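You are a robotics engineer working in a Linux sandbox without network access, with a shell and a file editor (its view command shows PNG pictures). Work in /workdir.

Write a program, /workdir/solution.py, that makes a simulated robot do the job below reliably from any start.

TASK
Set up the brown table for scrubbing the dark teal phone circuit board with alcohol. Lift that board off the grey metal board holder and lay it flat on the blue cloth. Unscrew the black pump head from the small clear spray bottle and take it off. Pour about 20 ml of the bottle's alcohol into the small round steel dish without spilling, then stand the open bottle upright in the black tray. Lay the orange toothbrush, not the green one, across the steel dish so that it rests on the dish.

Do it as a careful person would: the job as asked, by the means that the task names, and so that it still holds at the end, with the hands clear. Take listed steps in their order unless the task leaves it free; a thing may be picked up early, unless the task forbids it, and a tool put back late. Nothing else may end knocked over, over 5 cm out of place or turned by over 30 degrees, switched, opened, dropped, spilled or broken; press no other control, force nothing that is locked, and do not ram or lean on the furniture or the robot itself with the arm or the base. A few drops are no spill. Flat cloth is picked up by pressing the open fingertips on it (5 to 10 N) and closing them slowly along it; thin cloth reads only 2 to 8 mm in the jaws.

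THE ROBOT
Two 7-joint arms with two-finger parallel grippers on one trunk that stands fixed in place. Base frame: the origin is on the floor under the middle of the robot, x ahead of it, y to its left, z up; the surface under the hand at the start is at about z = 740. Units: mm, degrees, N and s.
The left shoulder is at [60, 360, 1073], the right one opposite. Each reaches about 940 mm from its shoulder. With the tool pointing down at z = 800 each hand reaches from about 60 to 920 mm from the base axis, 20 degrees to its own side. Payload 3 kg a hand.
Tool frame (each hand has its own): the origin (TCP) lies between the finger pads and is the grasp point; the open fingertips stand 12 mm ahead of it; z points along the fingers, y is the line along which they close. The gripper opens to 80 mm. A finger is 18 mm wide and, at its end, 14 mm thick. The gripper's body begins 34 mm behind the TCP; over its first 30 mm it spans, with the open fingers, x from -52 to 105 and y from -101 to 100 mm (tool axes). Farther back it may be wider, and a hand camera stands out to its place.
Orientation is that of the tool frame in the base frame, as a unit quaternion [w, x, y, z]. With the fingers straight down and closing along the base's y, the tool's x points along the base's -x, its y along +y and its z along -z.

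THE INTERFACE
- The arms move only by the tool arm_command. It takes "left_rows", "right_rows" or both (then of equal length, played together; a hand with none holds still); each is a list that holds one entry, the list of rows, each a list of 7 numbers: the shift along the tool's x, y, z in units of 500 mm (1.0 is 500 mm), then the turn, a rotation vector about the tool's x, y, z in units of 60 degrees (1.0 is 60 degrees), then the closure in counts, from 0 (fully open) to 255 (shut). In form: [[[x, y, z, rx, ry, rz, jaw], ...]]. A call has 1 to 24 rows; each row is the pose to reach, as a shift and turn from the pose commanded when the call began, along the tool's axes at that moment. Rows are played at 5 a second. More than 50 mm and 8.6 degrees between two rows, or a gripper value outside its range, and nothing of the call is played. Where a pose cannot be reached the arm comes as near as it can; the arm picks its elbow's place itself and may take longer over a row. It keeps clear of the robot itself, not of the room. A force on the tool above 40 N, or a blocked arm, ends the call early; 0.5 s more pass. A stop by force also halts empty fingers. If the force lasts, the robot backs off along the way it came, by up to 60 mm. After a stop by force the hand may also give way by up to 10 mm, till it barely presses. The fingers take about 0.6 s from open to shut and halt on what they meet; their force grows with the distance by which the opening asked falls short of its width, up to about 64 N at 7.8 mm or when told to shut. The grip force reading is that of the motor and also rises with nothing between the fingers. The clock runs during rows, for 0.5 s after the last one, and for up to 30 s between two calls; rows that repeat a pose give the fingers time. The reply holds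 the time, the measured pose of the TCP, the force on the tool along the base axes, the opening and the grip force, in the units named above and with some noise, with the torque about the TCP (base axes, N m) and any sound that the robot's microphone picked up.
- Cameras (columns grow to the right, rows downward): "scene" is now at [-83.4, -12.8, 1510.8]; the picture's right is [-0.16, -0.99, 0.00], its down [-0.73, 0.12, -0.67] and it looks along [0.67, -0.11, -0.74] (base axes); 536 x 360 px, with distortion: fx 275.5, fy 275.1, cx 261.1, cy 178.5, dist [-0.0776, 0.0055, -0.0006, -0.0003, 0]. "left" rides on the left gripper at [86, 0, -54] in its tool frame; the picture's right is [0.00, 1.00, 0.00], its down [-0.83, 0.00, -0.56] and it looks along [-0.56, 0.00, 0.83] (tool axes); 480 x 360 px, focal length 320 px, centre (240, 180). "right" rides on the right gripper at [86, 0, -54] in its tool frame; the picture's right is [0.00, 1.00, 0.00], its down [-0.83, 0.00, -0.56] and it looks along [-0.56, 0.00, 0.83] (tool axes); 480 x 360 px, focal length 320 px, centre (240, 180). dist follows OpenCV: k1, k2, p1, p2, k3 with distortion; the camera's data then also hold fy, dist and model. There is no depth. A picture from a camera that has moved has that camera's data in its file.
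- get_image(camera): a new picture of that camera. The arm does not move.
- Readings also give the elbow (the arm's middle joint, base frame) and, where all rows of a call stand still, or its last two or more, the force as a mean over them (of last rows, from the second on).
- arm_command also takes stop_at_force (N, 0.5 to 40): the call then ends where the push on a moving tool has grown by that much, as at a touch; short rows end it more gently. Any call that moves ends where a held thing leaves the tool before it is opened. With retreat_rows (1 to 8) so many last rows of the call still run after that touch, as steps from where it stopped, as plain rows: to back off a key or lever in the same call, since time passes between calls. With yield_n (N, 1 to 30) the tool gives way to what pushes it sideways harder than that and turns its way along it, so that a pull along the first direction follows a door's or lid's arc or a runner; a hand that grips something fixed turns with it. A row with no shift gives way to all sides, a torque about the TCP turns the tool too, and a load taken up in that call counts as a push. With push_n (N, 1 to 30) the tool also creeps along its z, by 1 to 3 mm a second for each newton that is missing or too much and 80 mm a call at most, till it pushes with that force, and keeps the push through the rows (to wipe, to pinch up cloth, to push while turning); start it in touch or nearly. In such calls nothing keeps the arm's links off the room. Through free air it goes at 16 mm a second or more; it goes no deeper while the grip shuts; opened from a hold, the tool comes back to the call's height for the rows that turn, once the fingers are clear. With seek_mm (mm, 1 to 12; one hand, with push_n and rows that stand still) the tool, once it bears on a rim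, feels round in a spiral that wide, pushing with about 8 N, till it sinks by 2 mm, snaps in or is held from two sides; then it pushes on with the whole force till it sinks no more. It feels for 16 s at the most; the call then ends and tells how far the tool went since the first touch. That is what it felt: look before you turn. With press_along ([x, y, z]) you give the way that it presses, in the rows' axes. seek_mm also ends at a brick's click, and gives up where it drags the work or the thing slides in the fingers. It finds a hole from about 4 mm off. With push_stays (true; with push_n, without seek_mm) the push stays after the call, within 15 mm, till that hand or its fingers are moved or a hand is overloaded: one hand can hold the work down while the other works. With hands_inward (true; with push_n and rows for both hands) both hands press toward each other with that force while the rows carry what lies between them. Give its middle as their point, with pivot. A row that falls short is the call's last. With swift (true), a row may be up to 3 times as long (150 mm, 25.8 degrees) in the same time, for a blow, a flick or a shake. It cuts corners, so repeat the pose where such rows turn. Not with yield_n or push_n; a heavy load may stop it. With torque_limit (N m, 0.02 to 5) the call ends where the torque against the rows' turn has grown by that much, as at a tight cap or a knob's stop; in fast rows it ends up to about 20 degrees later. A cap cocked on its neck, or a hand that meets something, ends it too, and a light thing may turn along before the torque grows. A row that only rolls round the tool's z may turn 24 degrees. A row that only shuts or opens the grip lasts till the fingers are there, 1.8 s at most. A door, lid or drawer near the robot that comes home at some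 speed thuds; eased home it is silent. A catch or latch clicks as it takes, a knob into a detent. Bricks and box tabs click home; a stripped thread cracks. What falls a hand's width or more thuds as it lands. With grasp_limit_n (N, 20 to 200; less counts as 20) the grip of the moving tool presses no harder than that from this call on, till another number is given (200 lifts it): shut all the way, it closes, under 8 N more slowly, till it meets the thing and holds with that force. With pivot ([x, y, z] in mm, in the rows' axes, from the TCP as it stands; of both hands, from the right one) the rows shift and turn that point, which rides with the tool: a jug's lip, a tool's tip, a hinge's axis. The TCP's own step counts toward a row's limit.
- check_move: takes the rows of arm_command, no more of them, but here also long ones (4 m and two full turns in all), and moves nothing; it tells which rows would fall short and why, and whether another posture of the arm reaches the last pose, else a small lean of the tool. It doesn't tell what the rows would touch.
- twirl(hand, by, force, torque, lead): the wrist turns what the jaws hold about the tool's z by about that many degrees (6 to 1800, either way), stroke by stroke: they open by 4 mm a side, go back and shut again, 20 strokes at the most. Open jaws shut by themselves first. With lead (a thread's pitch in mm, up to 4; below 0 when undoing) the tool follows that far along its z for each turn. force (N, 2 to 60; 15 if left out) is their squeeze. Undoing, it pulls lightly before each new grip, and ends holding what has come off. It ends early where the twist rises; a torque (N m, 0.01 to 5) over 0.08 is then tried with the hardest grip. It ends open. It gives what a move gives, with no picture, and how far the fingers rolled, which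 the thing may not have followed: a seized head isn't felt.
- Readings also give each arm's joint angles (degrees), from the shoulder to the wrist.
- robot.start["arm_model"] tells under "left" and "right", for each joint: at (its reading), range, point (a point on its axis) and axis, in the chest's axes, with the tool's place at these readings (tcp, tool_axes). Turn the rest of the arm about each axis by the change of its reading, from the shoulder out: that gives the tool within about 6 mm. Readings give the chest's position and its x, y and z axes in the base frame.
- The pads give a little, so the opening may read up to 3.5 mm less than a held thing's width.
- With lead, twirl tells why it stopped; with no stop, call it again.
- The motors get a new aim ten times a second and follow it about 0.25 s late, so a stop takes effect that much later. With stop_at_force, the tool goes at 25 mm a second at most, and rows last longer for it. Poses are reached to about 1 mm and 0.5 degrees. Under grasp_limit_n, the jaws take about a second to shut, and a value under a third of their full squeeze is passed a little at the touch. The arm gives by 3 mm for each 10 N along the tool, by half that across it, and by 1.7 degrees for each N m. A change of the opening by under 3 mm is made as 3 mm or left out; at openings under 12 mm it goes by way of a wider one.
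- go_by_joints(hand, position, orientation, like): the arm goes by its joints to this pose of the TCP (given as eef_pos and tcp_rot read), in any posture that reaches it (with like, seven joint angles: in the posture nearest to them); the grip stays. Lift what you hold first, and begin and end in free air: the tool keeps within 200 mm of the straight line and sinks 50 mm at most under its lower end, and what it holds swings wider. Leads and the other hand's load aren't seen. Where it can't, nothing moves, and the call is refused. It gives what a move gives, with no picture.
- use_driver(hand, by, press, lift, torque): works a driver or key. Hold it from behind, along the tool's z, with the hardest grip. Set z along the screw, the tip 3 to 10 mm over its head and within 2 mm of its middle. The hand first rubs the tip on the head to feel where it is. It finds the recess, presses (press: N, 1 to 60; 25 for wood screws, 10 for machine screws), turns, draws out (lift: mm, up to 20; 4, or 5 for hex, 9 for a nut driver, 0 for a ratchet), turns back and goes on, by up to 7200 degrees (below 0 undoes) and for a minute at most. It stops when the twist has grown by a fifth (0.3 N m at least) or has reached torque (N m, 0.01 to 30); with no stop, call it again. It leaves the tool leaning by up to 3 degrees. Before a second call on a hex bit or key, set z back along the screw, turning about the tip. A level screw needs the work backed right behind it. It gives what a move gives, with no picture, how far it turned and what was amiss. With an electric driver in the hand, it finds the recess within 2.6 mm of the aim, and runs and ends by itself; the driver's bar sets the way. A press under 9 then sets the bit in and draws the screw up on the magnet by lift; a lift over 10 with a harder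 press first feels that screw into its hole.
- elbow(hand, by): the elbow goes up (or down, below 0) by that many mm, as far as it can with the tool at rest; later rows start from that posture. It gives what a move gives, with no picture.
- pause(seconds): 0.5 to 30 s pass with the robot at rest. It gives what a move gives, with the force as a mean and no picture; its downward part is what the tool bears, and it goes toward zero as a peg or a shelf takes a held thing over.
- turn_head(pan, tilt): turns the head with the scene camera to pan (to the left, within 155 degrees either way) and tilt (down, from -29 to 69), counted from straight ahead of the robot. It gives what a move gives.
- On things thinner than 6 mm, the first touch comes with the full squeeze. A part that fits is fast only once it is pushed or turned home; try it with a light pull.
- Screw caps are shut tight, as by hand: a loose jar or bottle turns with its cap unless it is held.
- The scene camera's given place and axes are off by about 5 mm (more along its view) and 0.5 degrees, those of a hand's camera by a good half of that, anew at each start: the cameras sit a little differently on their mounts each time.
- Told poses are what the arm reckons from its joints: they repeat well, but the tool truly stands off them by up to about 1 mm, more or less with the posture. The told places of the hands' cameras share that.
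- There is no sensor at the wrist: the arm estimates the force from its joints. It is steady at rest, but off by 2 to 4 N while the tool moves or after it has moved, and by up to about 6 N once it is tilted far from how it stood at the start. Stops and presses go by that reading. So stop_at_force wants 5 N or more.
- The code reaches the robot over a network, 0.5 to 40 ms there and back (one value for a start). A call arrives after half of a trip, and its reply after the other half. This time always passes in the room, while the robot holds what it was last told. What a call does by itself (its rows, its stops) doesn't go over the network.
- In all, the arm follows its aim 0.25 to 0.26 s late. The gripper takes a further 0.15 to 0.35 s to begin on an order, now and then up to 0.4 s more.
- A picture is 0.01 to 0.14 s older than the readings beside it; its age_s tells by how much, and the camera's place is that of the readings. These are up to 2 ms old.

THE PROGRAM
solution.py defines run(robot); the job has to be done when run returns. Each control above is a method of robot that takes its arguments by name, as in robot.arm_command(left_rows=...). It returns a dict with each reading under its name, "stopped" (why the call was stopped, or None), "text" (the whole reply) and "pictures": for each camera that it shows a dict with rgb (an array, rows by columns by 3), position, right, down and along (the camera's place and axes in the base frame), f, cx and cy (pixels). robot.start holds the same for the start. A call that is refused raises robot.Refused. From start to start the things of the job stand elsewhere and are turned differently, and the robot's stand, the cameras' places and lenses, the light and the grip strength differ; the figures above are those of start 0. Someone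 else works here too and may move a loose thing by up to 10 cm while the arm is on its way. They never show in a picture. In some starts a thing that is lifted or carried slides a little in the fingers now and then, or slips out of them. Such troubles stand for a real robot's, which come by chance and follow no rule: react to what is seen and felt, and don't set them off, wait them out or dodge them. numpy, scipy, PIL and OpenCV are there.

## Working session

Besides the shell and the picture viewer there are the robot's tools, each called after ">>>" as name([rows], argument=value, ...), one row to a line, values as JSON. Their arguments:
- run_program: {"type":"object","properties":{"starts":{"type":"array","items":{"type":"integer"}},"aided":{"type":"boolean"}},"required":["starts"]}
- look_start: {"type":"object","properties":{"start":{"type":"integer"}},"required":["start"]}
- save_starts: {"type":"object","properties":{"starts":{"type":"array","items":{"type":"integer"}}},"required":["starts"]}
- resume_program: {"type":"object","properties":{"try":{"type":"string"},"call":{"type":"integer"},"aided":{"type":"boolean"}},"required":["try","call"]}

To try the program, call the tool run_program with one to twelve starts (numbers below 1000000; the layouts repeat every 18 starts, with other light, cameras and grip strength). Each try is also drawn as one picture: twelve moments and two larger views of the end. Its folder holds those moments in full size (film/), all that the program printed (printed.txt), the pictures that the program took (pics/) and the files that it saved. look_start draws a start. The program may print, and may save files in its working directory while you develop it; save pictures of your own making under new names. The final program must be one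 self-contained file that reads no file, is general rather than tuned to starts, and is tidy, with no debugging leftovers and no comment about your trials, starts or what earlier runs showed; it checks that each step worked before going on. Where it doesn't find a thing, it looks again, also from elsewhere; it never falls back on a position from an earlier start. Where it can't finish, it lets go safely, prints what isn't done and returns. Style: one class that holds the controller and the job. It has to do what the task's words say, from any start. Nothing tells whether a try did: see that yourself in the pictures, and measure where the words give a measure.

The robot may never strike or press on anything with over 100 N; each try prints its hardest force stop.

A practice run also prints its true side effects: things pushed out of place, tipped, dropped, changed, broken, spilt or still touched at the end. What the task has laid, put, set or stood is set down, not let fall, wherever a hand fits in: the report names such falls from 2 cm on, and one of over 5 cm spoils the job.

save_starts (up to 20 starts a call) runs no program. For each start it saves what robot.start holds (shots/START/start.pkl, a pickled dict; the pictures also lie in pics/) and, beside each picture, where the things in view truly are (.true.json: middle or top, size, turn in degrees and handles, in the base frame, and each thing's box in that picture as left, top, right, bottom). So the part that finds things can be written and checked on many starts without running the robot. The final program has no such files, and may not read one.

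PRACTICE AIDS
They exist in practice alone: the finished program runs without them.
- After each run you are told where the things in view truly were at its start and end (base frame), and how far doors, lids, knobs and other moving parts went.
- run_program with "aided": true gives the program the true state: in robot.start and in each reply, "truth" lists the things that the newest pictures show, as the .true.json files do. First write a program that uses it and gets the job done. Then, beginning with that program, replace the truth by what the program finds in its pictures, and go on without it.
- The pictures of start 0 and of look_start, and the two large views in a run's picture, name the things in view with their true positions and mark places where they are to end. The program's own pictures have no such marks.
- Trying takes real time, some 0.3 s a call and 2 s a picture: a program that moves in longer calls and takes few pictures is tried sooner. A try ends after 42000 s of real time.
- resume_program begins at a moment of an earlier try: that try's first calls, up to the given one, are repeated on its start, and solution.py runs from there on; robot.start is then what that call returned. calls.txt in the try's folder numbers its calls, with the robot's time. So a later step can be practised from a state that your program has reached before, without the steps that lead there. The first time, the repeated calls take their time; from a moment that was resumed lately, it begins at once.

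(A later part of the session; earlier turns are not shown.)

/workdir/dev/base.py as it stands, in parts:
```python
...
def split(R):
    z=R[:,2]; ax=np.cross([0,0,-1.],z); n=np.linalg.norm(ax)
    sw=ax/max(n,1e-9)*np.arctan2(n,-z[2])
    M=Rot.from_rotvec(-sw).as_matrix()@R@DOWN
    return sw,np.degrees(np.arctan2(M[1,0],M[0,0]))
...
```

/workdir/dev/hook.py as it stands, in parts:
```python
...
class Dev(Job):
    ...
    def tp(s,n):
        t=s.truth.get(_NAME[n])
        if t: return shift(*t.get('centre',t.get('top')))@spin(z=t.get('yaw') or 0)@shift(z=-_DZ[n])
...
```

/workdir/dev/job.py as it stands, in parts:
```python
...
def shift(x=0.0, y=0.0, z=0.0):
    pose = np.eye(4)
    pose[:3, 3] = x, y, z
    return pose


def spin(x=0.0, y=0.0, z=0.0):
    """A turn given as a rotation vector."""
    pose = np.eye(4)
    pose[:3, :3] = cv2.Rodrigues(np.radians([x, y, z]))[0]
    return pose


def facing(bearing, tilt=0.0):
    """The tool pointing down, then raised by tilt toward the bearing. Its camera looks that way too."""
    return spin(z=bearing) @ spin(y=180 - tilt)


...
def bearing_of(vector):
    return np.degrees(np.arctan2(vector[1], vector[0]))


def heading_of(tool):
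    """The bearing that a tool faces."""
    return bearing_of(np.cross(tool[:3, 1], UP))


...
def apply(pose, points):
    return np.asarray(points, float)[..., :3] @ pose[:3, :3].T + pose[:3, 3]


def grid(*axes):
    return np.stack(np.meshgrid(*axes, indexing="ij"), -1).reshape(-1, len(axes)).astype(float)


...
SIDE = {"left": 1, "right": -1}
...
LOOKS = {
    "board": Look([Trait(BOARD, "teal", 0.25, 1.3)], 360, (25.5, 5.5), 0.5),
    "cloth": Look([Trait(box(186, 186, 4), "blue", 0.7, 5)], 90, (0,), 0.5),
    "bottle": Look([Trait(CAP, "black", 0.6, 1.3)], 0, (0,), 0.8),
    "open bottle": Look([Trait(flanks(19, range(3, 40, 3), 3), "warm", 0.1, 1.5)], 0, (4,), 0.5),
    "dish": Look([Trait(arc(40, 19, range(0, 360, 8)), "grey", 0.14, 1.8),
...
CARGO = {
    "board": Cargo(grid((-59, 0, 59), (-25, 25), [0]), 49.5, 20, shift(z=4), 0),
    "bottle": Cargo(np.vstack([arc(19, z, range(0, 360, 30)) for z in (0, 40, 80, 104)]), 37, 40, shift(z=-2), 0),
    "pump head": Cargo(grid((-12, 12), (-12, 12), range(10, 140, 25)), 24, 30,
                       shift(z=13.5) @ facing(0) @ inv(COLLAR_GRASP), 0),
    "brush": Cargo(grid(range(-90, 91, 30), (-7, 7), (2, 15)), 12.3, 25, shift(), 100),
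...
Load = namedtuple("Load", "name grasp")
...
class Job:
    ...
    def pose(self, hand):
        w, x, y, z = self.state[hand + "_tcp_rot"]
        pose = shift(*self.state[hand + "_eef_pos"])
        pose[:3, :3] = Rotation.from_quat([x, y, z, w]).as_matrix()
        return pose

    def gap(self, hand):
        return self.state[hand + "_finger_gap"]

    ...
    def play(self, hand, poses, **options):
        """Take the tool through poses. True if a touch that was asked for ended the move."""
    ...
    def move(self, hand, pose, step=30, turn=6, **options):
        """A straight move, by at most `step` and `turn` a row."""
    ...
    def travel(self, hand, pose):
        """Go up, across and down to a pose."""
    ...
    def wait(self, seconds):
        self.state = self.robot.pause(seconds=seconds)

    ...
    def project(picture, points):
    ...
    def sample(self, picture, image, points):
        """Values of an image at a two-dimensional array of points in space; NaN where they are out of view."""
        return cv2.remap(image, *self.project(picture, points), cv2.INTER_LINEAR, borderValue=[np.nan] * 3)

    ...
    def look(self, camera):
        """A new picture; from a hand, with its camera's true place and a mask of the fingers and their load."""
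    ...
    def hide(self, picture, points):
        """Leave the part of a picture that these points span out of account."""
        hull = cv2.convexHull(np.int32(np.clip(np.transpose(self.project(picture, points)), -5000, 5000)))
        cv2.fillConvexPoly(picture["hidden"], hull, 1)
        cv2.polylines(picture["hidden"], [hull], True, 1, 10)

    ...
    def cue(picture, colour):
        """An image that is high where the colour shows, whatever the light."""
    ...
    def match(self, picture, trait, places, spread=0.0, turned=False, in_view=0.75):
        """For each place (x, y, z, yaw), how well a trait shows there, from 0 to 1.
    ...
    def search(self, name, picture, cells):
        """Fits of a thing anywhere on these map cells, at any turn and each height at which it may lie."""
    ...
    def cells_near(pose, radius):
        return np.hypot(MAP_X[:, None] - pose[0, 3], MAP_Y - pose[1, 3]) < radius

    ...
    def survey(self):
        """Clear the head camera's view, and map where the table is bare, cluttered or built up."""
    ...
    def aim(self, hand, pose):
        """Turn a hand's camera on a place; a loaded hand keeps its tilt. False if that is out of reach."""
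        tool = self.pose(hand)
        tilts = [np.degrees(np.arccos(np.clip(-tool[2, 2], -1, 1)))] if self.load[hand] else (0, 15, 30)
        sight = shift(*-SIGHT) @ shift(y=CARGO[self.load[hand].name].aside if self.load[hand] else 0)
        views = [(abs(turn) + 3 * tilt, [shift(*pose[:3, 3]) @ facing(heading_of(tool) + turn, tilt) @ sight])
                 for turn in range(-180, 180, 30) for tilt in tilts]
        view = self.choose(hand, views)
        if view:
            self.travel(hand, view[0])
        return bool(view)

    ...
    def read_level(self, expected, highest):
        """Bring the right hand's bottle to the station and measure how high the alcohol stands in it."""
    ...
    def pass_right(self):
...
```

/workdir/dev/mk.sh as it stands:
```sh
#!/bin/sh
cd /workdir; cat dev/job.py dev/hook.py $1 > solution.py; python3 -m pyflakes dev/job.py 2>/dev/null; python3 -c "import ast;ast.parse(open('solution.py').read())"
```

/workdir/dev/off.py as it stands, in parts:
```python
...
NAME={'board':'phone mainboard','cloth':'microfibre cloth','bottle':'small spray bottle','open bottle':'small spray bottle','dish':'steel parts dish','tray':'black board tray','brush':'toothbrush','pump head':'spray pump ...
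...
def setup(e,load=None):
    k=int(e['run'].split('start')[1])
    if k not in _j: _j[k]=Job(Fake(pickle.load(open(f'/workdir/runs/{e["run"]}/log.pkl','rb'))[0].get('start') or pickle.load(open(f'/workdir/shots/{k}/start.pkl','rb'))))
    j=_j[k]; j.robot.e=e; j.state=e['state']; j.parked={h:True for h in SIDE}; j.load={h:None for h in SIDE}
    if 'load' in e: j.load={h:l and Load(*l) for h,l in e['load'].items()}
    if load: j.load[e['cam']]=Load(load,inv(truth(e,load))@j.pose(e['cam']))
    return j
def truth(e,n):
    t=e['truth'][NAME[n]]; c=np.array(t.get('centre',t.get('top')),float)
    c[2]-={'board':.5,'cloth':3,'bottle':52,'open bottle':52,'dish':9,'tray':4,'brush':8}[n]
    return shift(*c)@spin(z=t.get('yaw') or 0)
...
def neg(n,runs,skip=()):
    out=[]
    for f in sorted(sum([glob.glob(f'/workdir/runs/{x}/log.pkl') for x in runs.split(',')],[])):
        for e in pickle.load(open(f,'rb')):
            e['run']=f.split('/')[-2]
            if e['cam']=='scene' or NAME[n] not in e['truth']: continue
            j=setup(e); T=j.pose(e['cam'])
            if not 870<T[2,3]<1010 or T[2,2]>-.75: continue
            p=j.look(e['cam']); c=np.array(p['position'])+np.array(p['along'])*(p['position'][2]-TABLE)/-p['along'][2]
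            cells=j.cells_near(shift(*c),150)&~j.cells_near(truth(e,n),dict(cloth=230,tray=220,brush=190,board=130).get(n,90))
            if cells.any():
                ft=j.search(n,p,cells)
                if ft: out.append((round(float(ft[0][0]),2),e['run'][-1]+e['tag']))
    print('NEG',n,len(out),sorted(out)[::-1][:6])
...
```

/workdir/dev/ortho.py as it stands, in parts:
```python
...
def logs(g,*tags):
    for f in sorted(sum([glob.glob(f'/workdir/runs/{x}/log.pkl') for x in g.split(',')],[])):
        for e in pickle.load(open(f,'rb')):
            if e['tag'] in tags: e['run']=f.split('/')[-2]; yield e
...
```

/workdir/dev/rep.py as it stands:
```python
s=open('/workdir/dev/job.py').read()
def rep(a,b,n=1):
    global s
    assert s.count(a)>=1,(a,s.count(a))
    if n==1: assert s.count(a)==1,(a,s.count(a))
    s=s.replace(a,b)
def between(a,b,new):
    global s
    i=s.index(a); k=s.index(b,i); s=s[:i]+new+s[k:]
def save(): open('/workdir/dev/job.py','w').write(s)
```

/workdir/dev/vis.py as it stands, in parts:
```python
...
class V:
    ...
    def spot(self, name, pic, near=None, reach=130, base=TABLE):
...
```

```bash
cd /workdir && cat > /tmp/e.py <<'E'
exec(open('/workdir/dev/rep.py').read())
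rep("tilts = [np.degrees(np.arccos(np.clip(-tool[2, 2], -1, 1)))] if self.load[hand] else (0, 15, 30)","tilts = [bearing_of(-tool[2, [2, 0]])] if self.load[hand] else (0, 15, 30)")
save()
E
python3 /tmp/e.py; cat > /tmp/a.py <<'E'
exec(open('/workdir/dev/off.py').read())
ims=[]
for e in logs('019_start8,020_start8,020_start10,020_start11','locate:brush'):
    if truth(e,'brush')[2,3]<745: continue
    j=setup(e); p=j.look('right'); f=j.search('brush',p,j.cells_near(truth(e,'brush'),150)); b=f[0][1]
    p=j.look('right'); j.hide(p,apply(b,CARGO['brush'].points))
    d=truth(e,'dish'); pl=np.array([[*d[:3,3],0]])
    print([j.match(p,t,pl,1.5,False,.35) for t in LOOKS['dish'].traits])
    u,v=j.project(p,d[None,:3,3]); u,v=int(u[0]),int(v[0])
    im=p['rgb'].copy(); c=j.cue(p,'grey'); g=np.uint8(np.clip(np.nan_to_num(c,nan=-1)*300+150,0,255))
    ims.append(np.vstack([cv2.resize(x[v-70:v+50,u-75:u+75],None,fx=2.6,fy=2.6) for x in (im,np.dstack([g]*3))]))
cv2.imwrite('/tmp/o.png',np.hstack(ims)[...,::-1])
E
python3 /tmp/a.py
```

```text
[array([0.15975325]), array([0.25525078])]
[array([0.18605898]), array([0.24127807])]
[array([0.86302292]), array([0.])]
```

View /tmp/o.png

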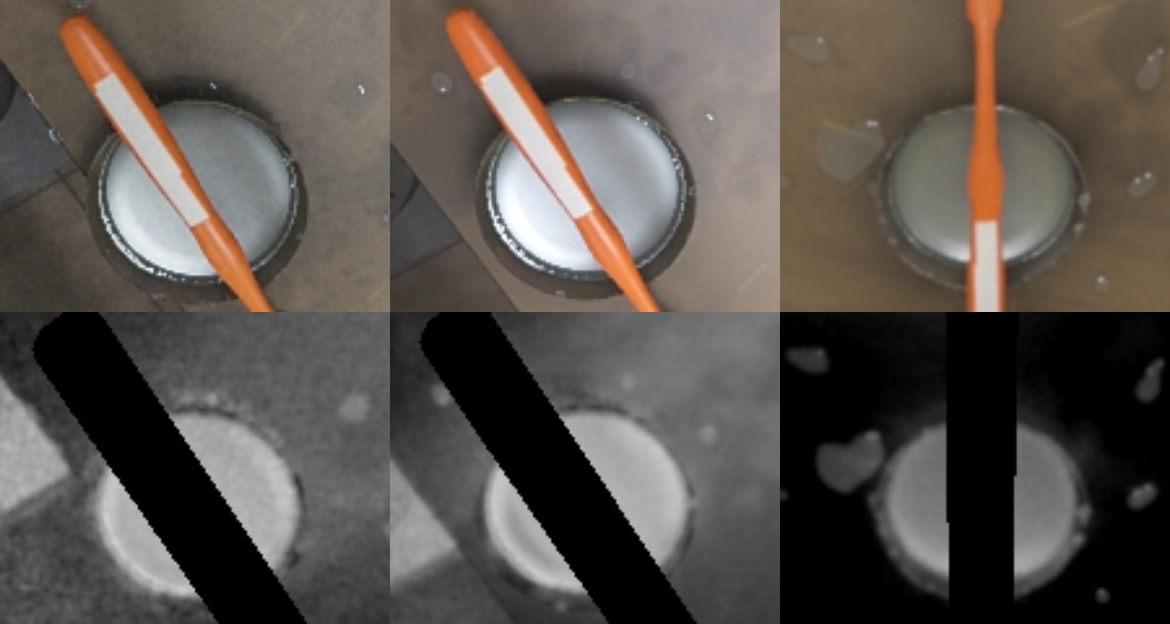

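```bash
cd /workdir && cat > /tmp/a.py <<'E'
exec(open('/workdir/dev/off.py').read())
import collections
ims=[];lab=[]
for f in sorted(glob.glob('/workdir/runs/*/log.pkl')):
    run=f.split('/')[-2]
    for i,e in enumerate(pickle.load(open(f,'rb'))):
        e['run']=run
        if e['cam']=='scene' or NAME['dish'] not in e['truth']: continue
        if 'dish' not in e['tag'] and 'tip_' not in e['tag']: continue
        lab.append((run,i,e['tag'],e['cam']))
print(len(lab),collections.Counter((l[0][:3],l[2],l[3]) for l in lab))
sel=[l for l in lab if l[0][:3] in('020',) and not(l[0]=='020_start9' and l[1]>29)]
for run,i,tag,cam in sel:
    e=pickle.load(open(f'/workdir/runs/{run}/log.pkl','rb'))[i]; e['run']=run
    j=setup(e); p=j.look(cam); d=truth(e,'dish')
    u,v=j.project(p,apply(d,[[0,0,10]])); s=320/norm(d[:3,3]-p['position'])*75
    M=np.array([[s/90,0,u[0]-s],[0,s/90,v[0]-s*.85]]); im=cv2.warpAffine(p['rgb'],M,(180,150),flags=cv2.INTER_LINEAR|cv2.WARP_INVERSE_MAP)
    cv2.putText(im,f'{run[9:]} {i} {tag[:8]}',(2,12),0,.4,(255,255,0)); ims.append(im)
while len(ims)%6: ims.append(ims[0]*0)
cv2.imwrite('/tmp/o.png',np.vstack([np.hstack(ims[k:k+6]) for k in range(0,len(ims),6)])[...,::-1])
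E
python3 /tmp/a.py
```

```text
50 Counter({('020', 'locate:dish', 'right'): 10, ('013', 'dish_left', 'left'): 6, ('013', 'dish_left2', 'left'): 6, ('013', 'brushdish_far', 'right'): 6, ('013', 'brushdish_near', 'right'): 6, ('020', 'locate:dish', 'left'): 4, ('020', 'tip_bottle:', 'left'): 4, ('019', 'locate:dish', 'left'): 2, ('019', 'tip_bottle:', 'left'): 2, ('012', 'dish_left', 'left'): 1, ('012', 'dish_left2', 'left'): 1, ('012', 'brushdish_far', 'right'): 1, ('012', 'brushdish_near', 'right'): 1})
```

View /tmp/o.png

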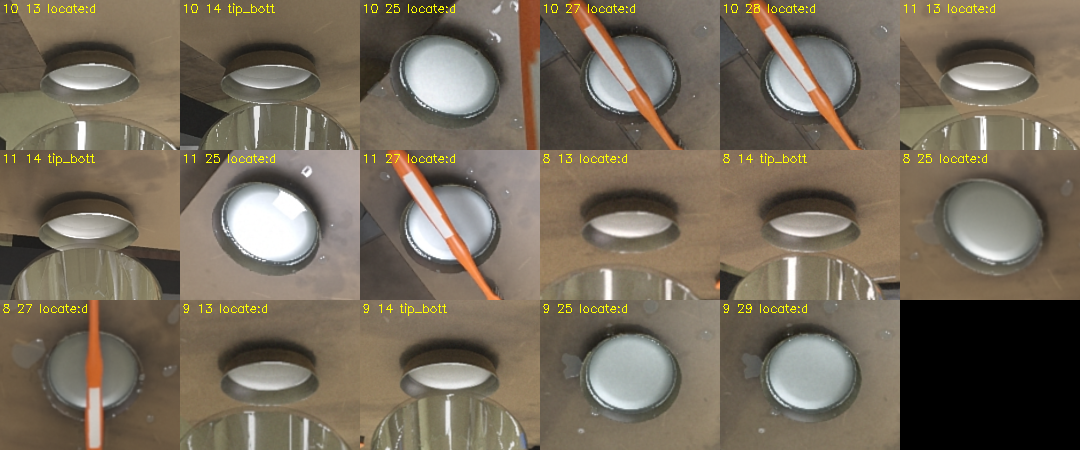

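```bash
cd /workdir && cat runs/020_start8/printed.txt; grep -il "spil" runs/*/printed.txt runs/*/calls.txt | head; ls runs; cat > /tmp/a.py <<'E'
exec(open('/workdir/dev/off.py').read())
ims=[]
for run,i in (('020_start8',25),('020_start9',25),('020_start10',25),('020_start11',25)):
    e=pickle.load(open(f'/workdir/runs/{run}/log.pkl','rb'))[i]; e['run']=run
    j=setup(e); p=j.look('right'); d=truth(e,'dish')
    pts=(grid(np.arange(110,-110,-.5),np.arange(140,-140,-.5),[0])+d[:3,3]).reshape(440,560,3)
    ims.append(np.uint8(np.nan_to_num(j.sample(p,np.float32(p['rgb']),pts))))
cv2.imwrite('/tmp/o.png',np.vstack([np.hstack(ims[:2]),np.hstack(ims[2:])])[...,::-1])
E
python3 /tmp/a.py; grep tip_bottle runs/020_start8/trace.txt
```

```text
[186]   dish #13 ok 0.96 at [523  77 740] err [1, 5, 0]
Done; about 20 ml are in the dish.
# t 308.7 levels 45.5 25.125 tips [94.7] least {'boar': 0.76, 'clot': 0.8, 'bott': 0.87, 'dish': 0.67, 'tray': 0.85, 'open': 0.99, 'brus': 0.74}
002_start0
003_start1
004_start0
005_start0
006_start0
007_start0
008_start0
009_start0
010_start0
011_start1
012_start1
013_start2
013_start3
013_start4
013_start5
013_start6
013_start7
014_start3
015_start5
016_start3
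017_start4
019_start8
020_start10
020_start11
020_start8
020_start9
[184]     l tip_bottle [539 229 916] e0.5/0.3 j[   0    8    5  134   46   50 -128] g36.2 
[189]     l tip_bottle [580 176 855] e0.8/0.2 j[   5   26    6  117   37   55 -136] g36.2 
[189] look 14 left tip_bottle: L[580 176 854] R[ 389 -490 1100]
[190]     l tip_bottle [571 156 813] e0.9/0.2 j[   9   29    6  119   35   44 -133] g36.2 
[192]     l tip_bottle [571 156 773] e0.2/0.3 j[  14   33    4  120   31   34 -128] g36.2 
[200]     l tip_bottle [571 156 863] e0.6/0.2 j[   2   26    9  116   40   58 -136] g36.2 
```

View /tmp/o.png

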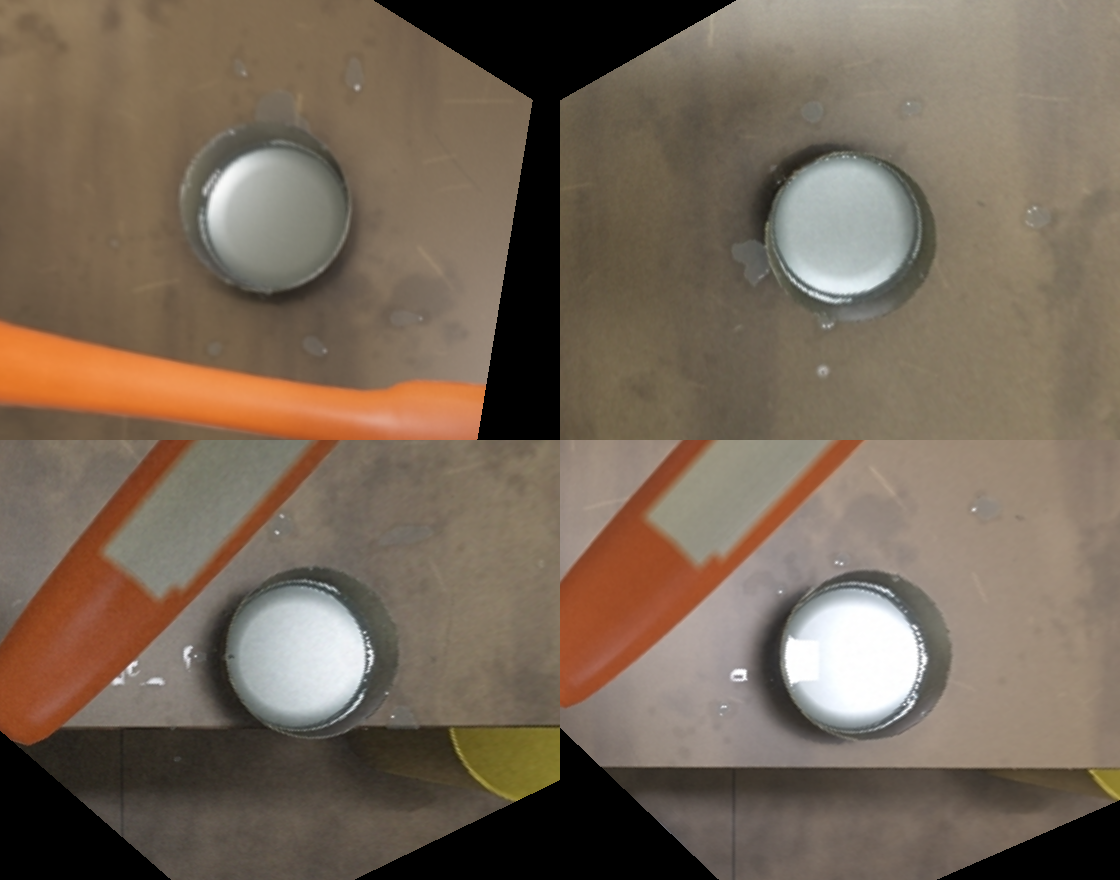

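```bash
cd /workdir && for r in 004 005 006 007 008 009 010 011; do echo "== $r"; ls runs/${r}_*/ | tr '\n' ' '; echo; head -c 700 runs/${r}_*/printed.txt; grep -n -i -E "arange\(.*(7[0-9]|8[0-9])|tip|pour" runs/${r}_*/solution.py | cut -c1-170 | head -8; done 2>&1 | head -120
```

```text
== 004
calls.txt film film.png pics printed.txt solution.py 
t: 4.7
left_eef_pos: [586.1, 98.2, 884.9]
left_tcp_rot: [-0.454, -0.542, -0.454, 0.542]
left_force: [-1.5, 1.3, 0.7]
left_ft_torque: [0.09, -0.2, -0.09]
left_finger_gap: 80.0
left_gripper_force: 0.1
left_joint angles: [-2.6, 40.8, 9.0, 111.2, 82.1, 87.6, -151.3]
left_elbow: [328.1, 359.0, 1258.9]
right_eef_pos: [503.4, -215.0, 1047.0]
right_tcp_rot: [0.0, 0.0, 1.0, 0.0]
right_force: [1.3, 0.8, 0.5]
right_ft_torque: [-0.2, 0.25, -0.18]
right_finger_gap: 80.0
right_gripper_force: 0.0
right_joint angles: [10.9, -12.3, 7.0, 136.0, 1.8, 56.3, 16.8]
right_elbow: [70.0, -348.0, 1399.0]
chest position: [0.0, -0.1, 1073.0]
chest axes: [[1.0, 0.0, 0.0], [0.0, 1.0, 0.0001], [0.0, -0.0001, 1.0]]
head pa== 005
calls.txt film film.png pics printed.txt solution.py 
move right [559.8 -50.5 950.1] err [-0.1  0.   4.1] 0.2 stopped in row 9 (right hand): the force on the tool changed by as much as was asked; the commanded pose now lies on the row's line, as far along as the tool got [-17.3, 23.0, 51.8, 116.7, -22.7, 50.8, -208.3] [-1.7, 0.8, 0.5] 24.2
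  > 62.5 stopped in row 9 (right hand): the force on the tool changed by as much as was asked; the commanded pose now lies on the row's line, as far along as the tool got [559.7, -50.5, 954.2] [-1.7, 0.8, 0.5] [-0.28, -0.17, -0.09] gap 24.2 37.2 {'stopped in row 9 (right hand)': "the force on the tool changed by as much as was asked; the commanded pose now lies on the row's line, as far along as the tool got"== 006
calls.txt film film.png pics printed.txt solution.py 
move right [ 450 -200  950] err [-0.6 -0.9 -0.2] 0.3 None [-6.3, -12.1, 29.4, 150.7, 9.4, 40.0, 15.4] [0.6, -1.1, 0.5] 80.0
move right [420.6 -10.5 890.1] err [-1.   0.8 -0.5] 0.4 None [7.1, 9.0, 36.0, 145.8, 6.8, 13.8, -34.6] [-1.1, -0.3, 1.3] 80.0
move left [450.3  80.7 874. ] err [ 0.   0.1 -1. ] 0.1 None [-2.3, 30.5, 12.2, 134.9, 86.6, 84.7, -164.6] [-0.6, 0.2, 1.2] 36.3
move left [455.8 112.  817.3] err [0.5 0.2 0.5] 0.2 None [6.1, 23.9, 9.1, 137.9, 82.2, 56.9, -158.0] [-0.1, 1.0, 1.5] 36.3
move left [459.  130.2 794.5] err [-0.1  0.6  0.3] 0.2 None [15.9, 20.7, 8.4, 140.1, 73.5, 32.3, -144.6] [-1.1, -0.1, 2.5] 36.3
move left [459.4 132.6 791.8] err [-0.2 -0.8 -0.5] 0.3 None [18.3, 20.8== 007
calls.txt film film.png pics printed.txt solution.py 
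move right [ 450 -200  950] err [-0.6 -0.5 -0.1] 0.3 None [-6.3, -12.1, 29.4, 150.7, 9.4, 40.0, 15.4] [1.0, -0.8, 0.4] 80.0
goj right [449.7, -150.2, 900.2] [14.3, 4.5, -0.2, 146.1, 70.7, 53.8, -143.0] None
move right [471.3   9.9 825.2] err [  2.4 -60.8  26.8] 12.3 stopped in row 5 (left hand): the force on the tool passed its limit at 61 N (the readings are from after the stop); the commanded pose is now the measured one [24.0, 17.2, 5.5, 134.9, 73.7, 39.0, -140.9] [0.2, 2.1, -1.0] 80.0
move left [443.7  80.7 874. ] err [0.2 1.3 0.8] 0.6 None [-3.8, 24.8, 15.8, 146.7, 109.1, 80.4, -173.8] [-0.4, -1.4, 3.2] 36.7
move left [438.2 112.  817.3] err [-0.1 -1.1 -0.4] 0.3 None [4.2, 19.4, 14.9, 117:    for th in np.arange(76.5,82.1,.5):
== 008
calls.txt film film.png pics printed.txt solution.py 
move left [450.  81. 874.] err [-0.3 -0.7 -0.6] 0.1 [  -2   30   12  135   87   85 -165] 36.3
move left [456. 112. 817.] err [-0.8 -0.4 -0.7] 0.3 [   6   24    9  138   83   57 -158] 36.3
move left [459. 130. 795.] err [-0.1 -0.1 -0.9] 0.2 [  16   21    8  140   74   32 -145] 36.3
move right [ 520. -250.  950.] err [-0.1 -0.8 -0.1] 0.3 [-22  -3  35 141   3  41 -79] 80.0
move right [ 640. -150.  900.] err [-0.8  0.1 -0.2] 0.4 [ -19   41   43   97  -15   68 -133] 80.0
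move right [549.  54. 841.] err [-0.9  0.2 -0.3] 0.4 [   2   61   45   77  -11   81 -127] 80.0
move left [460. 136. 782.] err [-0.3 -0.7 -1.1] 0.3 [  26   22    4  141   57   19 -124] 36.3
move left [460. 137. 780.] err [ 0.1 -1.18:    for th in np.arange(77,84.1,1):
== 009
calls.txt film film.png pics printed.txt solution.py 
move left [457. 117. 777.] err [2.1 3.7 0.7] 2.0 [  26   23    6  140   60   17 -124] 36.3
SHORT left None [459.2 126.4 780.9] [456.72429795 117.14923417 781.        ]
87.80408014893811 115.1
70.43100039231872 116.2
SHORT left stopped in row 7 (right hand): the force on the tool passed its limit at 46 N (the readings are from after the stop) (hand on the other arm); the commanded pose is now the measured one [449.1  95.5 808.6] [446.82635182  61.01519225 874.        ]
move left [447.  61. 874.] err [  2.3  34.5 -65.4] 39.4 [   8   23   14  138   78   46 -147] 36.3
SHORT right None [520.1  45.1 893.5] [506.46269213  51.51512303 900.76      ]
move right [506.  52. 901.] err [13.6 -6.4 -7.3] 121:exec(open('/workdir/dev/pour.py').read())
== 010
calls.txt film film.png pics printed.txt solution.py 
move right [ 520. -250.  950.] err [ 0.2 -0.6  0. ] 0.2 [-22  -3  35 141   2  41 -78] 80.0
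move right [ 660. -150.  900.] err [ 0.4 -0.8  0.4] 0.3 [ -18   43   42   93  -13   68 -125] 80.0
move right [583.  -7. 911.] err [ 1.4 -1.3  0.3] 0.4 [ -10   42   46   97   -8   64 -114] 80.0
move left [463. 154. 773.] err [ 0.1 -1.   0.5] 0.3 [  23   23    5  141   61   20 -131] 36.3
89.0589703912181 111.9
69.90636998990632 113.1
move left [462. 148. 800.] err [ 0.3 -1.2  0.2] 0.3 [  12   20   10  141   71   33 -144] 36.3
move left [462. 149. 827.] err [-0.5 -0.3  0.5] 0.5 [   0   22   10  139   77   59 -158] 36.3
move left [464. 158. 904.] err [-0.9 -0.4  0.1] 0.2 [ -11   26   10  136   78   90 -1611:exec(open('/workdir/dev/pour.py').read())
== 011
calls.txt film film.png log.pkl pics printed.txt solution.py 
Traceback (most recent call last):
  File "solution.py", line 2, in run
    def run(robot): A(robot).all()
                    ~~~~~~~~~~~~^^
  File "<string>", line 209, in all
  File "<string>", line 23, in look
KeyError: 't'
```

```bash
cd /workdir && grep -n "" runs/020_start8/calls.txt | sed -n '95,125p' | cut -c1-160
```

```text
95:95 188.8 s arm_command
96:96 188.9 s get_image
97:97 190.2 s arm_command
98:98 191.7 s arm_command
99:99 191.7 s get_image
100:100 194.1 s arm_command
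101:101 195.6 s arm_command
102:102 198.1 s pause
103:103 200.0 s arm_command
104:104 201.0 s arm_command
105:105 203.5 s arm_command
106:106 206.4 s arm_command
107:107 207.9 s arm_command
108:108 210.4 s go_by_joints
109:109 211.9 s arm_command
110:110 215.0 s arm_command
111:111 217.5 s arm_command
112:112 219.6 s arm_command
113:113 221.2 s arm_command
114:114 223.7 s arm_command
115:115 224.4 s arm_command
116:116 225.9 s arm_command
117:117 227.4 s pause
118:118 227.5 s get_image
119:119 228.2 s arm_command
120:120 229.7 s pause
121:121 229.7 s get_image
122:122 231.3 s arm_command
123:123 232.8 s arm_command
124:124 236.2 s go_by_joints
125:125 239.8 s arm_command
```

```bash
cd /workdir && cat > dev/res.py <<'E'

# ---- resume support
class Resumed:
    def __init__(s,robot,run):
        s.r=robot; s.start=dict(pickle.load(open(f'/workdir/runs/{run}/log.pkl','rb'))[0]['start']); s.now=robot.start
    def __getattr__(s,k): return getattr(s.r,k)
def resumed(robot,run):
    p=Resumed(robot,run); j=Dev(p); j.state=robot.pause(seconds=0.5)
    log=pickle.load(open(f'/workdir/runs/{run}/log.pkl','rb'))
    e=[e for e in log if e['state']['t']<=j.state['t']][-1]
    j.truth=dict(e['truth']); j.load={h:l and Load(*l) for h,l in e['load'].items()}
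    for h in SIDE:
        j.jaws[h]=255.0 if j.load[h] else 255*(1-j.gap(h)/80); j.parked[h]=j.pose(h)[2,3]>1090
    sv=[x for x in log if x['tag'].startswith('survey') and x['state']['t']<=j.state['t']][-1]
    pic=dict(sv['pic']); pic['hidden']=np.zeros(pic['rgb'].shape[:2],np.uint8)
    j.overview=pic; j.look=lambda c:pic; j.park=lambda h:None; j.survey(); del j.look,j.park
    return j
E
cat > dev/x_pour.py <<'E'
exec(open('/workdir/dev/res.py').read())
def run(robot):
    j=resumed(robot,'020_start8'); exec(open('/workdir/dev/x_par.py').read(),globals())
    dish=j.tp('dish'); way=spin(z=heading_of(j.pose('left'))); spot=dish@way
    def P(a):
        h=np.interp(a,*HEIGHT); return spot@shift(LIP,0,h)@spin(y=a)@shift(-9,0,-104)@j.load['left'].grasp
    j.move('left',P(70),step=5)
    j.play('left',[P(a) for a in ANG])
    j.play('left',[P(a) for a in [*np.arange(ANG[-1]-BACK,70,-BACK),70]])
    j.wait(2)
    j.move("left", shift(z=90) @ j.pose("left") @ spin(y=-20), step=15, turn=4)
    j.move("left", shift(0,150,60) @ j.pose("left"), step=15, turn=4)
    j.travel('right',dish@facing(40,-20)@shift(10,0,-230))
    p=j.look('right')
    pts=(grid(np.arange(130,-130,-.7),np.arange(130,-130,-.7),[0])+dish[:3,3]).reshape(372,372,3)
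    cv2.imwrite('top.png',np.uint8(np.nan_to_num(j.sample(p,np.float32(p['rgb']),pts)))[...,::-1])
E
cat > dev/x_par.py <<'E'
LIP=-28; HEIGHT=((70,83,106),(47.5,25,20.5)); BACK=6
tip=88; ANG=[*np.arange(tip,70,-4)[::-1],tip,tip]
E
dev/mk.sh dev/x_pour.py
```

```text
(no output)
```

>>> resume_program(try="020_start8", call=99, aided=true)

```text
start 8: the program ran to its end; ended at 211 s after 10 calls; force stops 0; side effects: spray bottle tipped; spilled 5 ml or g; spray bottle is still touched; something was spilt; picture: runs/021_start8/film.png
truly, at the start (base frame, mm): phone mainboard middle [532.0, 300.0, 766.0], turned -90.0 degrees; microfibre cloth middle [753.0, -2.0, 743.0], its own corners [[655.0, 91.0, 743.0], [659.0, -95.0, 743.0], [845.0, -92.0, 743.0], [841.0, 93.0, 743.0]], 100% lying open; small spray bottle middle [511.0, -50.0, 792.0], turned -90.0 degrees; steel parts dish middle [523.0, 73.0, 749.0], turned -29.0 degrees; black board tray top [556.0, -290.0, 744.0], turned -108.0 degrees; toothbrush middle [621.0, -28.0, 748.0], turned -100.0 degrees; spray button middle [511.0, -50.0, 865.0], slid to -0.0 (shut 0.0, open 4.0); spray pump head middle [511.0, -50.0, 800.0], turned -90.0 degrees; right holder jaw middle [532.0, 271.0, 757.0], slid to 0.0 (shut -4.0, open 16.0); chip clamp lever middle [480.0, 283.0, 757.0], turned to 0.0 degrees (shut 0.0, open 80.0); left holder jaw middle [532.0, 329.0, 757.0], slid to 0.0 (shut -4.0, open 16.0); circuit board holder middle [512.0, 300.0, 752.0], turned -90.0 degrees; chip clamp slider middle [484.0, 345.0, 757.0], slid to 0.0 (shut 0.0, open 20.0); holder screw knob middle [532.0, 343.0, 751.0], turned to 0.0 degrees (shut -480.0, open 1920.0); board tray middle [556.0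, -290.0, 747.0], turned -108.0 degrees; cotton swab middle [738.0, 379.0, 742.0], turned -138.0 degrees
truly, at the end (base frame, mm): phone mainboard middle [756.0, -7.0, 747.0], turned -60.0 degrees; microfibre cloth middle [753.0, -1.0, 743.0], its own corners [[657.0, 89.0, 743.0], [659.0, -94.0, 743.0], [843.0, -90.0, 743.0], [842.0, 94.0, 743.0]], 100% lying open; small spray bottle middle [593.0, 265.0, 933.0], turned -130.0 degrees; steel parts dish middle [523.0, 73.0, 749.0], turned -29.0 degrees; black board tray top [556.0, -290.0, 744.0], turned -108.0 degrees; toothbrush middle [621.0, -28.0, 748.0], turned -100.0 degrees; right holder jaw middle [532.0, 271.0, 757.0], slid to -0.0 (shut -4.0, open 16.0); left holder jaw middle [532.0, 329.0, 757.0], slid to -0.0 (shut -4.0, open 16.0); holder screw knob middle [532.0, 343.0, 751.0], turned to -0.0 degrees (shut -480.0, open 1920.0); circuit board holder middle [512.0, 300.0, 752.0], turned -90.0 degrees; chip clamp lever middle [480.0, 283.0, 757.0], turned to 0.0 degrees (shut 0.0, open 80.0); chip clamp slider middle [484.0, 345.0, 757.0], slid to 0.0 (shut 0.0, open 20.0); cotton swab middle [738.0, 379.0, 742.0], turned -138.0 degrees; cotton swab middle [776.0, 318.0, 742.0], turned -96.0 degrees; cross precision screwdriver middle [821.0, 190.0, 746.0], turned -6.0 degrees; cotton swab middle [812.0, 350.0, 742.0], turned -66.0 degrees
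truly, parts that move: spray button slides from 0 (shut) to 4 (open) mm: -0 at the start, -0 to -0 on the way, -0 at the end; right holder jaw slides from -4 (shut) to 16 (open) mm: 0 at the start, 0 to 0 on the way, -0 at the end; chip clamp lever turns from 0 (shut) to 80 (open) degrees: 0 at the start, 0 to 0 on the way, 0 at the end; left holder jaw slides from -4 (shut) to 16 (open) mm: 0 at the start, 0 to 0 on the way, -0 at the end; chip clamp slider slides from 0 (shut) to 20 (open) mm: 0 at the start, 0 to 0 on the way, 0 at the end; holder screw knob turns from -480 (shut) to 1920 (open) degrees: 0 at the start, 0 to 0 on the way, -0 at the end; cleaner lid turns from 0 (shut) to 105 (open) degrees: -0 at the start, -0 to -0 on the way, -0 at the end
```

View /workdir/runs/021_start8/top.png

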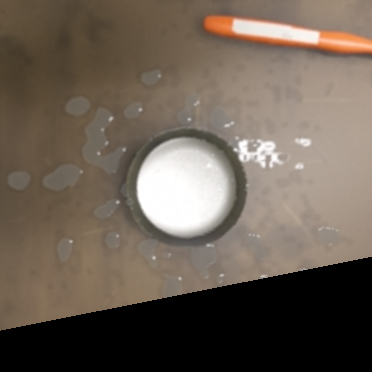

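```bash
cd /workdir && cat > dev/x_par.py <<'E'
LIP=-28; HEIGHT=((70,83,106),(47.5,25,20.5)); BACK=6
tip=94.7; ANG=[74,78,78,*np.arange(tip,78,-8.3)[::-1],tip,tip,tip]
E
cat >> dev/x_pour.py <<'E'
    j.full_level=45.5
    j.pass_right(); print('left in bottle',j.read_level(25,48))
E
dev/mk.sh dev/x_pour.py
```

```text
(no output)
```

>>> resume_program(try="020_start8", call=99, aided=true)

```text
start 8: the program crashed; ended at 217 s after 12 calls; force stops 1, the hardest at 40 N; side effects: spray bottle tipped; spray bottle is still touched; picture: runs/022_start8/film.png
truly, at the start (base frame, mm): phone mainboard middle [532.0, 300.0, 766.0], turned -90.0 degrees; microfibre cloth middle [753.0, -2.0, 743.0], its own corners [[655.0, 91.0, 743.0], [659.0, -95.0, 743.0], [845.0, -92.0, 743.0], [841.0, 93.0, 743.0]], 100% lying open; small spray bottle middle [511.0, -50.0, 792.0], turned -90.0 degrees; steel parts dish middle [523.0, 73.0, 749.0], turned -29.0 degrees; black board tray top [556.0, -290.0, 744.0], turned -108.0 degrees; toothbrush middle [621.0, -28.0, 748.0], turned -100.0 degrees; spray button middle [511.0, -50.0, 865.0], slid to -0.0 (shut 0.0, open 4.0); spray pump head middle [511.0, -50.0, 800.0], turned -90.0 degrees; right holder jaw middle [532.0, 271.0, 757.0], slid to 0.0 (shut -4.0, open 16.0); chip clamp lever middle [480.0, 283.0, 757.0], turned to 0.0 degrees (shut 0.0, open 80.0); left holder jaw middle [532.0, 329.0, 757.0], slid to 0.0 (shut -4.0, open 16.0); circuit board holder middle [512.0, 300.0, 752.0], turned -90.0 degrees; chip clamp slider middle [484.0, 345.0, 757.0], slid to 0.0 (shut 0.0, open 20.0); holder screw knob middle [532.0, 343.0, 751.0], turned to 0.0 degrees (shut -480.0, open 1920.0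); board tray middle [556.0, -290.0, 747.0], turned -108.0 degrees; cotton swab middle [738.0, 379.0, 742.0], turned -138.0 degrees
truly, at the end (base frame, mm): phone mainboard middle [756.0, -7.0, 747.0], turned -60.0 degrees; microfibre cloth middle [753.0, -1.0, 743.0], its own corners [[657.0, 89.0, 743.0], [659.0, -94.0, 743.0], [843.0, -90.0, 743.0], [842.0, 94.0, 743.0]], 100% lying open; small spray bottle middle [586.0, 151.0, 916.0], turned -106.0 degrees; steel parts dish middle [523.0, 73.0, 749.0], turned -29.0 degrees; black board tray top [556.0, -290.0, 744.0], turned -108.0 degrees; toothbrush middle [621.0, -28.0, 748.0], turned -100.0 degrees; right holder jaw middle [532.0, 271.0, 757.0], slid to 0.0 (shut -4.0, open 16.0); chip clamp lever middle [480.0, 283.0, 757.0], turned to 0.0 degrees (shut 0.0, open 80.0); circuit board holder middle [512.0, 300.0, 752.0], turned -90.0 degrees; left holder jaw middle [532.0, 329.0, 757.0], slid to -0.0 (shut -4.0, open 16.0); holder screw knob middle [532.0, 343.0, 751.0], turned to -0.0 degrees (shut -480.0, open 1920.0); flat precision screwdriver middle [806.0, 144.0, 746.0], turned 14.0 degrees; chip clamp slider middle [484.0, 345.0, 757.0], slid to 0.0 (shut 0.0, open 20.0); cross precision screwdriver middle [821.0, 190.0, 746.0], turned -6.0 degrees; spray pump head middle [491.0, -111.0, 753.0], turned 59.0 degrees; cotton swab middle [738.0, 379.0, 742.0], turned -138.0 degrees
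truly, parts that move: spray button slides from 0 (shut) to 4 (open) mm: -0 at the start, -0 to -0 on the way, -0 at the end; right holder jaw slides from -4 (shut) to 16 (open) mm: 0 at the start, 0 to 0 on the way, 0 at the end; chip clamp lever turns from 0 (shut) to 80 (open) degrees: 0 at the start, 0 to 0 on the way, 0 at the end; left holder jaw slides from -4 (shut) to 16 (open) mm: 0 at the start, 0 to 0 on the way, -0 at the end; chip clamp slider slides from 0 (shut) to 20 (open) mm: 0 at the start, 0 to 0 on the way, 0 at the end; holder screw knob turns from -480 (shut) to 1920 (open) degrees: 0 at the start, 0 to 0 on the way, -0 at the end
[215] STOP stopped in row 11 (right hand): the force on the tool passed its limit at 40 N (the readings are from after the stop); the commanded pose is now the m
Traceback (most recent call last):
  File "solution.py", line 1012, in run
    j.pass_right(); print('left in bottle',j.read_level(25,48))
    ~~~~~~~~~~~~^^
  File "solution.py", line 674, in pass_right
    self.hold_upright()
    ~~~~~~~~~~~~~~~~~^^
  File "solution.py", line 688, in hold_upright
    self.move("left", home @ spin(y=45), step=20, turn=4)
    ~~~~~~~~~^^^^^^^^^^^^^^^^^^^^^^^^^^^^^^^^^^^^^^^^^^^^
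  File "solution.py", line 247, in move
    return self.play(hand, [self.compose(start + way * (k + 1) / count) for k in range(count)], **options)
           ~~~~~~~~~^^^^^^^^^^^^^^^^^^^^^^^^^^^^^^^^^^^^^^^^^^^^^^^^^^^^^^^^^^^^^^^^^^^^^^^^^^^^^^^^^^^^^^
  File "solution.py", line 979, in play
    try: return super().play(hand,poses,**o)
                ~~~~~~~~~~~~^^^^^^^^^^^^^^^^
  File "solution.py", line 236, in play
    raise RuntimeError(f"the {hand} hand fell short: {stopped or 'out of reach'}")
RuntimeError: the left hand fell short: stopped in row 11 (right hand): the force on the tool passed its limit at 40 N (the readings are from after the stop); the commanded pose is now the measured one
```

View /workdir/runs/022_start8/top.png

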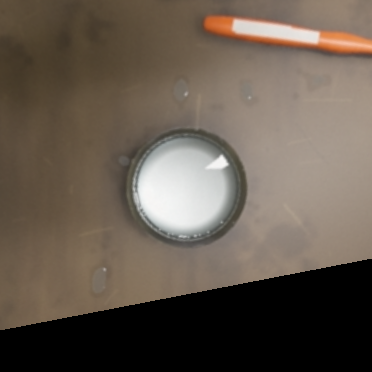

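```bash
cd /workdir && cat > dev/x_par.py <<'E'
LIP=-28; HEIGHT=((70,83,106),(47.5,25,20.5)); BACK=6
tip=94.7; ANG=[74,78,78,78,tip,tip,tip,tip]; OPT=dict(swift=True)
E
sed -i "s/j.play('left',\[P(a) for a in ANG\])/j.play('left',[P(a) for a in ANG],**OPT)/; s/    j.full_level=45.5/    j.full_level=45.5; j.park('right')/" dev/x_pour.py
dev/mk.sh dev/x_pour.py
```

```text
(no output)
```

>>> resume_program(try="020_start8", call=99, aided=true)

```text
start 8: the program crashed; ended at 254 s after 39 calls; force stops 0; side effects: spray bottle is still touched; picture: runs/023_start8/film.png
truly, at the start (base frame, mm): phone mainboard middle [532.0, 300.0, 766.0], turned -90.0 degrees; microfibre cloth middle [753.0, -2.0, 743.0], its own corners [[655.0, 91.0, 743.0], [659.0, -95.0, 743.0], [845.0, -92.0, 743.0], [841.0, 93.0, 743.0]], 100% lying open; small spray bottle middle [511.0, -50.0, 792.0], turned -90.0 degrees; steel parts dish middle [523.0, 73.0, 749.0], turned -29.0 degrees; black board tray top [556.0, -290.0, 744.0], turned -108.0 degrees; toothbrush middle [621.0, -28.0, 748.0], turned -100.0 degrees; spray button middle [511.0, -50.0, 865.0], slid to -0.0 (shut 0.0, open 4.0); spray pump head middle [511.0, -50.0, 800.0], turned -90.0 degrees; right holder jaw middle [532.0, 271.0, 757.0], slid to 0.0 (shut -4.0, open 16.0); chip clamp lever middle [480.0, 283.0, 757.0], turned to 0.0 degrees (shut 0.0, open 80.0); left holder jaw middle [532.0, 329.0, 757.0], slid to 0.0 (shut -4.0, open 16.0); circuit board holder middle [512.0, 300.0, 752.0], turned -90.0 degrees; chip clamp slider middle [484.0, 345.0, 757.0], slid to 0.0 (shut 0.0, open 20.0); holder screw knob middle [532.0, 343.0, 751.0], turned to 0.0 degrees (shut -480.0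, open 1920.0); board tray middle [556.0, -290.0, 747.0], turned -108.0 degrees; cotton swab middle [738.0, 379.0, 742.0], turned -138.0 degrees
truly, at the end (base frame, mm): phone mainboard middle [756.0, -7.0, 747.0], turned -60.0 degrees; microfibre cloth middle [753.0, -1.0, 743.0], its own corners [[657.0, 89.0, 743.0], [659.0, -94.0, 743.0], [843.0, -90.0, 743.0], [842.0, 94.0, 743.0]], 100% lying open; small spray bottle middle [561.0, -30.0, 901.0], turned -87.0 degrees; steel parts dish middle [523.0, 73.0, 749.0], turned -29.0 degrees; black board tray top [556.0, -290.0, 744.0], turned -108.0 degrees; toothbrush middle [621.0, -28.0, 748.0], turned -100.0 degrees; spray pump head middle [491.0, -111.0, 753.0], turned 59.0 degrees; spray button middle [435.0, -78.0, 753.0], slid to -0.0 (shut 0.0, open 4.0); right holder jaw middle [532.0, 271.0, 757.0], slid to 0.0 (shut -4.0, open 16.0); chip clamp lever middle [480.0, 283.0, 757.0], turned to 0.0 degrees (shut 0.0, open 80.0); circuit board holder middle [512.0, 300.0, 752.0], turned -90.0 degrees; flat precision screwdriver middle [806.0, 144.0, 746.0], turned 14.0 degrees; left holder jaw middle [532.0, 329.0, 757.0], slid to -0.0 (shut -4.0, open 16.0); cross precision screwdriver middle [821.0, 190.0, 746.0], turned -6.0 degrees; holder screw knob middle [532.0, 343.0, 751.0], turned to -0.0 degrees (shut -480.0, open 1920.0); chip clamp slider middle [484.0, 345.0, 757.0], slid to 0.0 (shut 0.0, open 20.0)
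truly, parts that move: spray button slides from 0 (shut) to 4 (open) mm: -0 at the start, -0 to -0 on the way, -0 at the end; right holder jaw slides from -4 (shut) to 16 (open) mm: 0 at the start, 0 to 0 on the way, 0 at the end; chip clamp lever turns from 0 (shut) to 80 (open) degrees: 0 at the start, 0 to 0 on the way, 0 at the end; left holder jaw slides from -4 (shut) to 16 (open) mm: 0 at the start, 0 to 0 on the way, -0 at the end; chip clamp slider slides from 0 (shut) to 20 (open) mm: 0 at the start, 0 to 0 on the way, 0 at the end; holder screw knob turns from -480 (shut) to 1920 (open) degrees: 0 at the start, 0 to 0 on the way, -0 at the end; cleaner lid turns from 0 (shut) to 105 (open) degrees: -0 at the start, -0 to -0 on the way, -0 at the end
[245]   level None
[247]   level None
[250]   level None
[254]   level None
Traceback (most recent call last):
  File "solution.py", line 1012, in run
    j.pass_right(); print('left in bottle',j.read_level(25,48))
                                           ~~~~~~~~~~~~^^^^^^^
  File "solution.py", line 639, in read_level
    raise RuntimeError("the alcohol's level can't be read")
RuntimeError: the alcohol's level can't be read
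```

View /workdir/runs/023_start8/top.png

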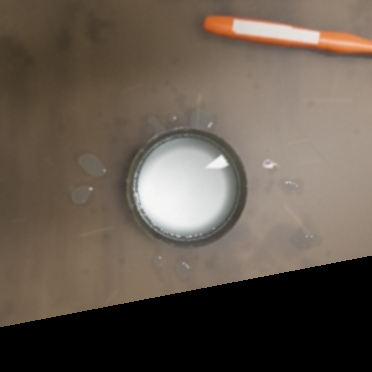

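```bash
cd /workdir && ls runs/023_start8/pics | tail -14; cat > /tmp/a.py <<'E'
import cv2,glob,numpy as np
fs=sorted(glob.glob('/workdir/runs/023_start8/pics/*left.png'))[-5:]+sorted(glob.glob('/workdir/runs/020_start8/pics/*left.png'))[-1:]
ims=[cv2.resize(cv2.imread(f)[20:280,150:330],None,fx=1.2,fy=1.2) for f in fs]
cv2.imwrite('/tmp/o.png',np.hstack(ims))
E
python3 /tmp/a.py
```

```text
121_scene.json
121_scene.png
132_right.json
132_right.png
152_left.json
152_left.png
155_left.json
155_left.png
158_left.json
158_left.png
161_left.json
161_left.png
165_left.json
165_left.png
```

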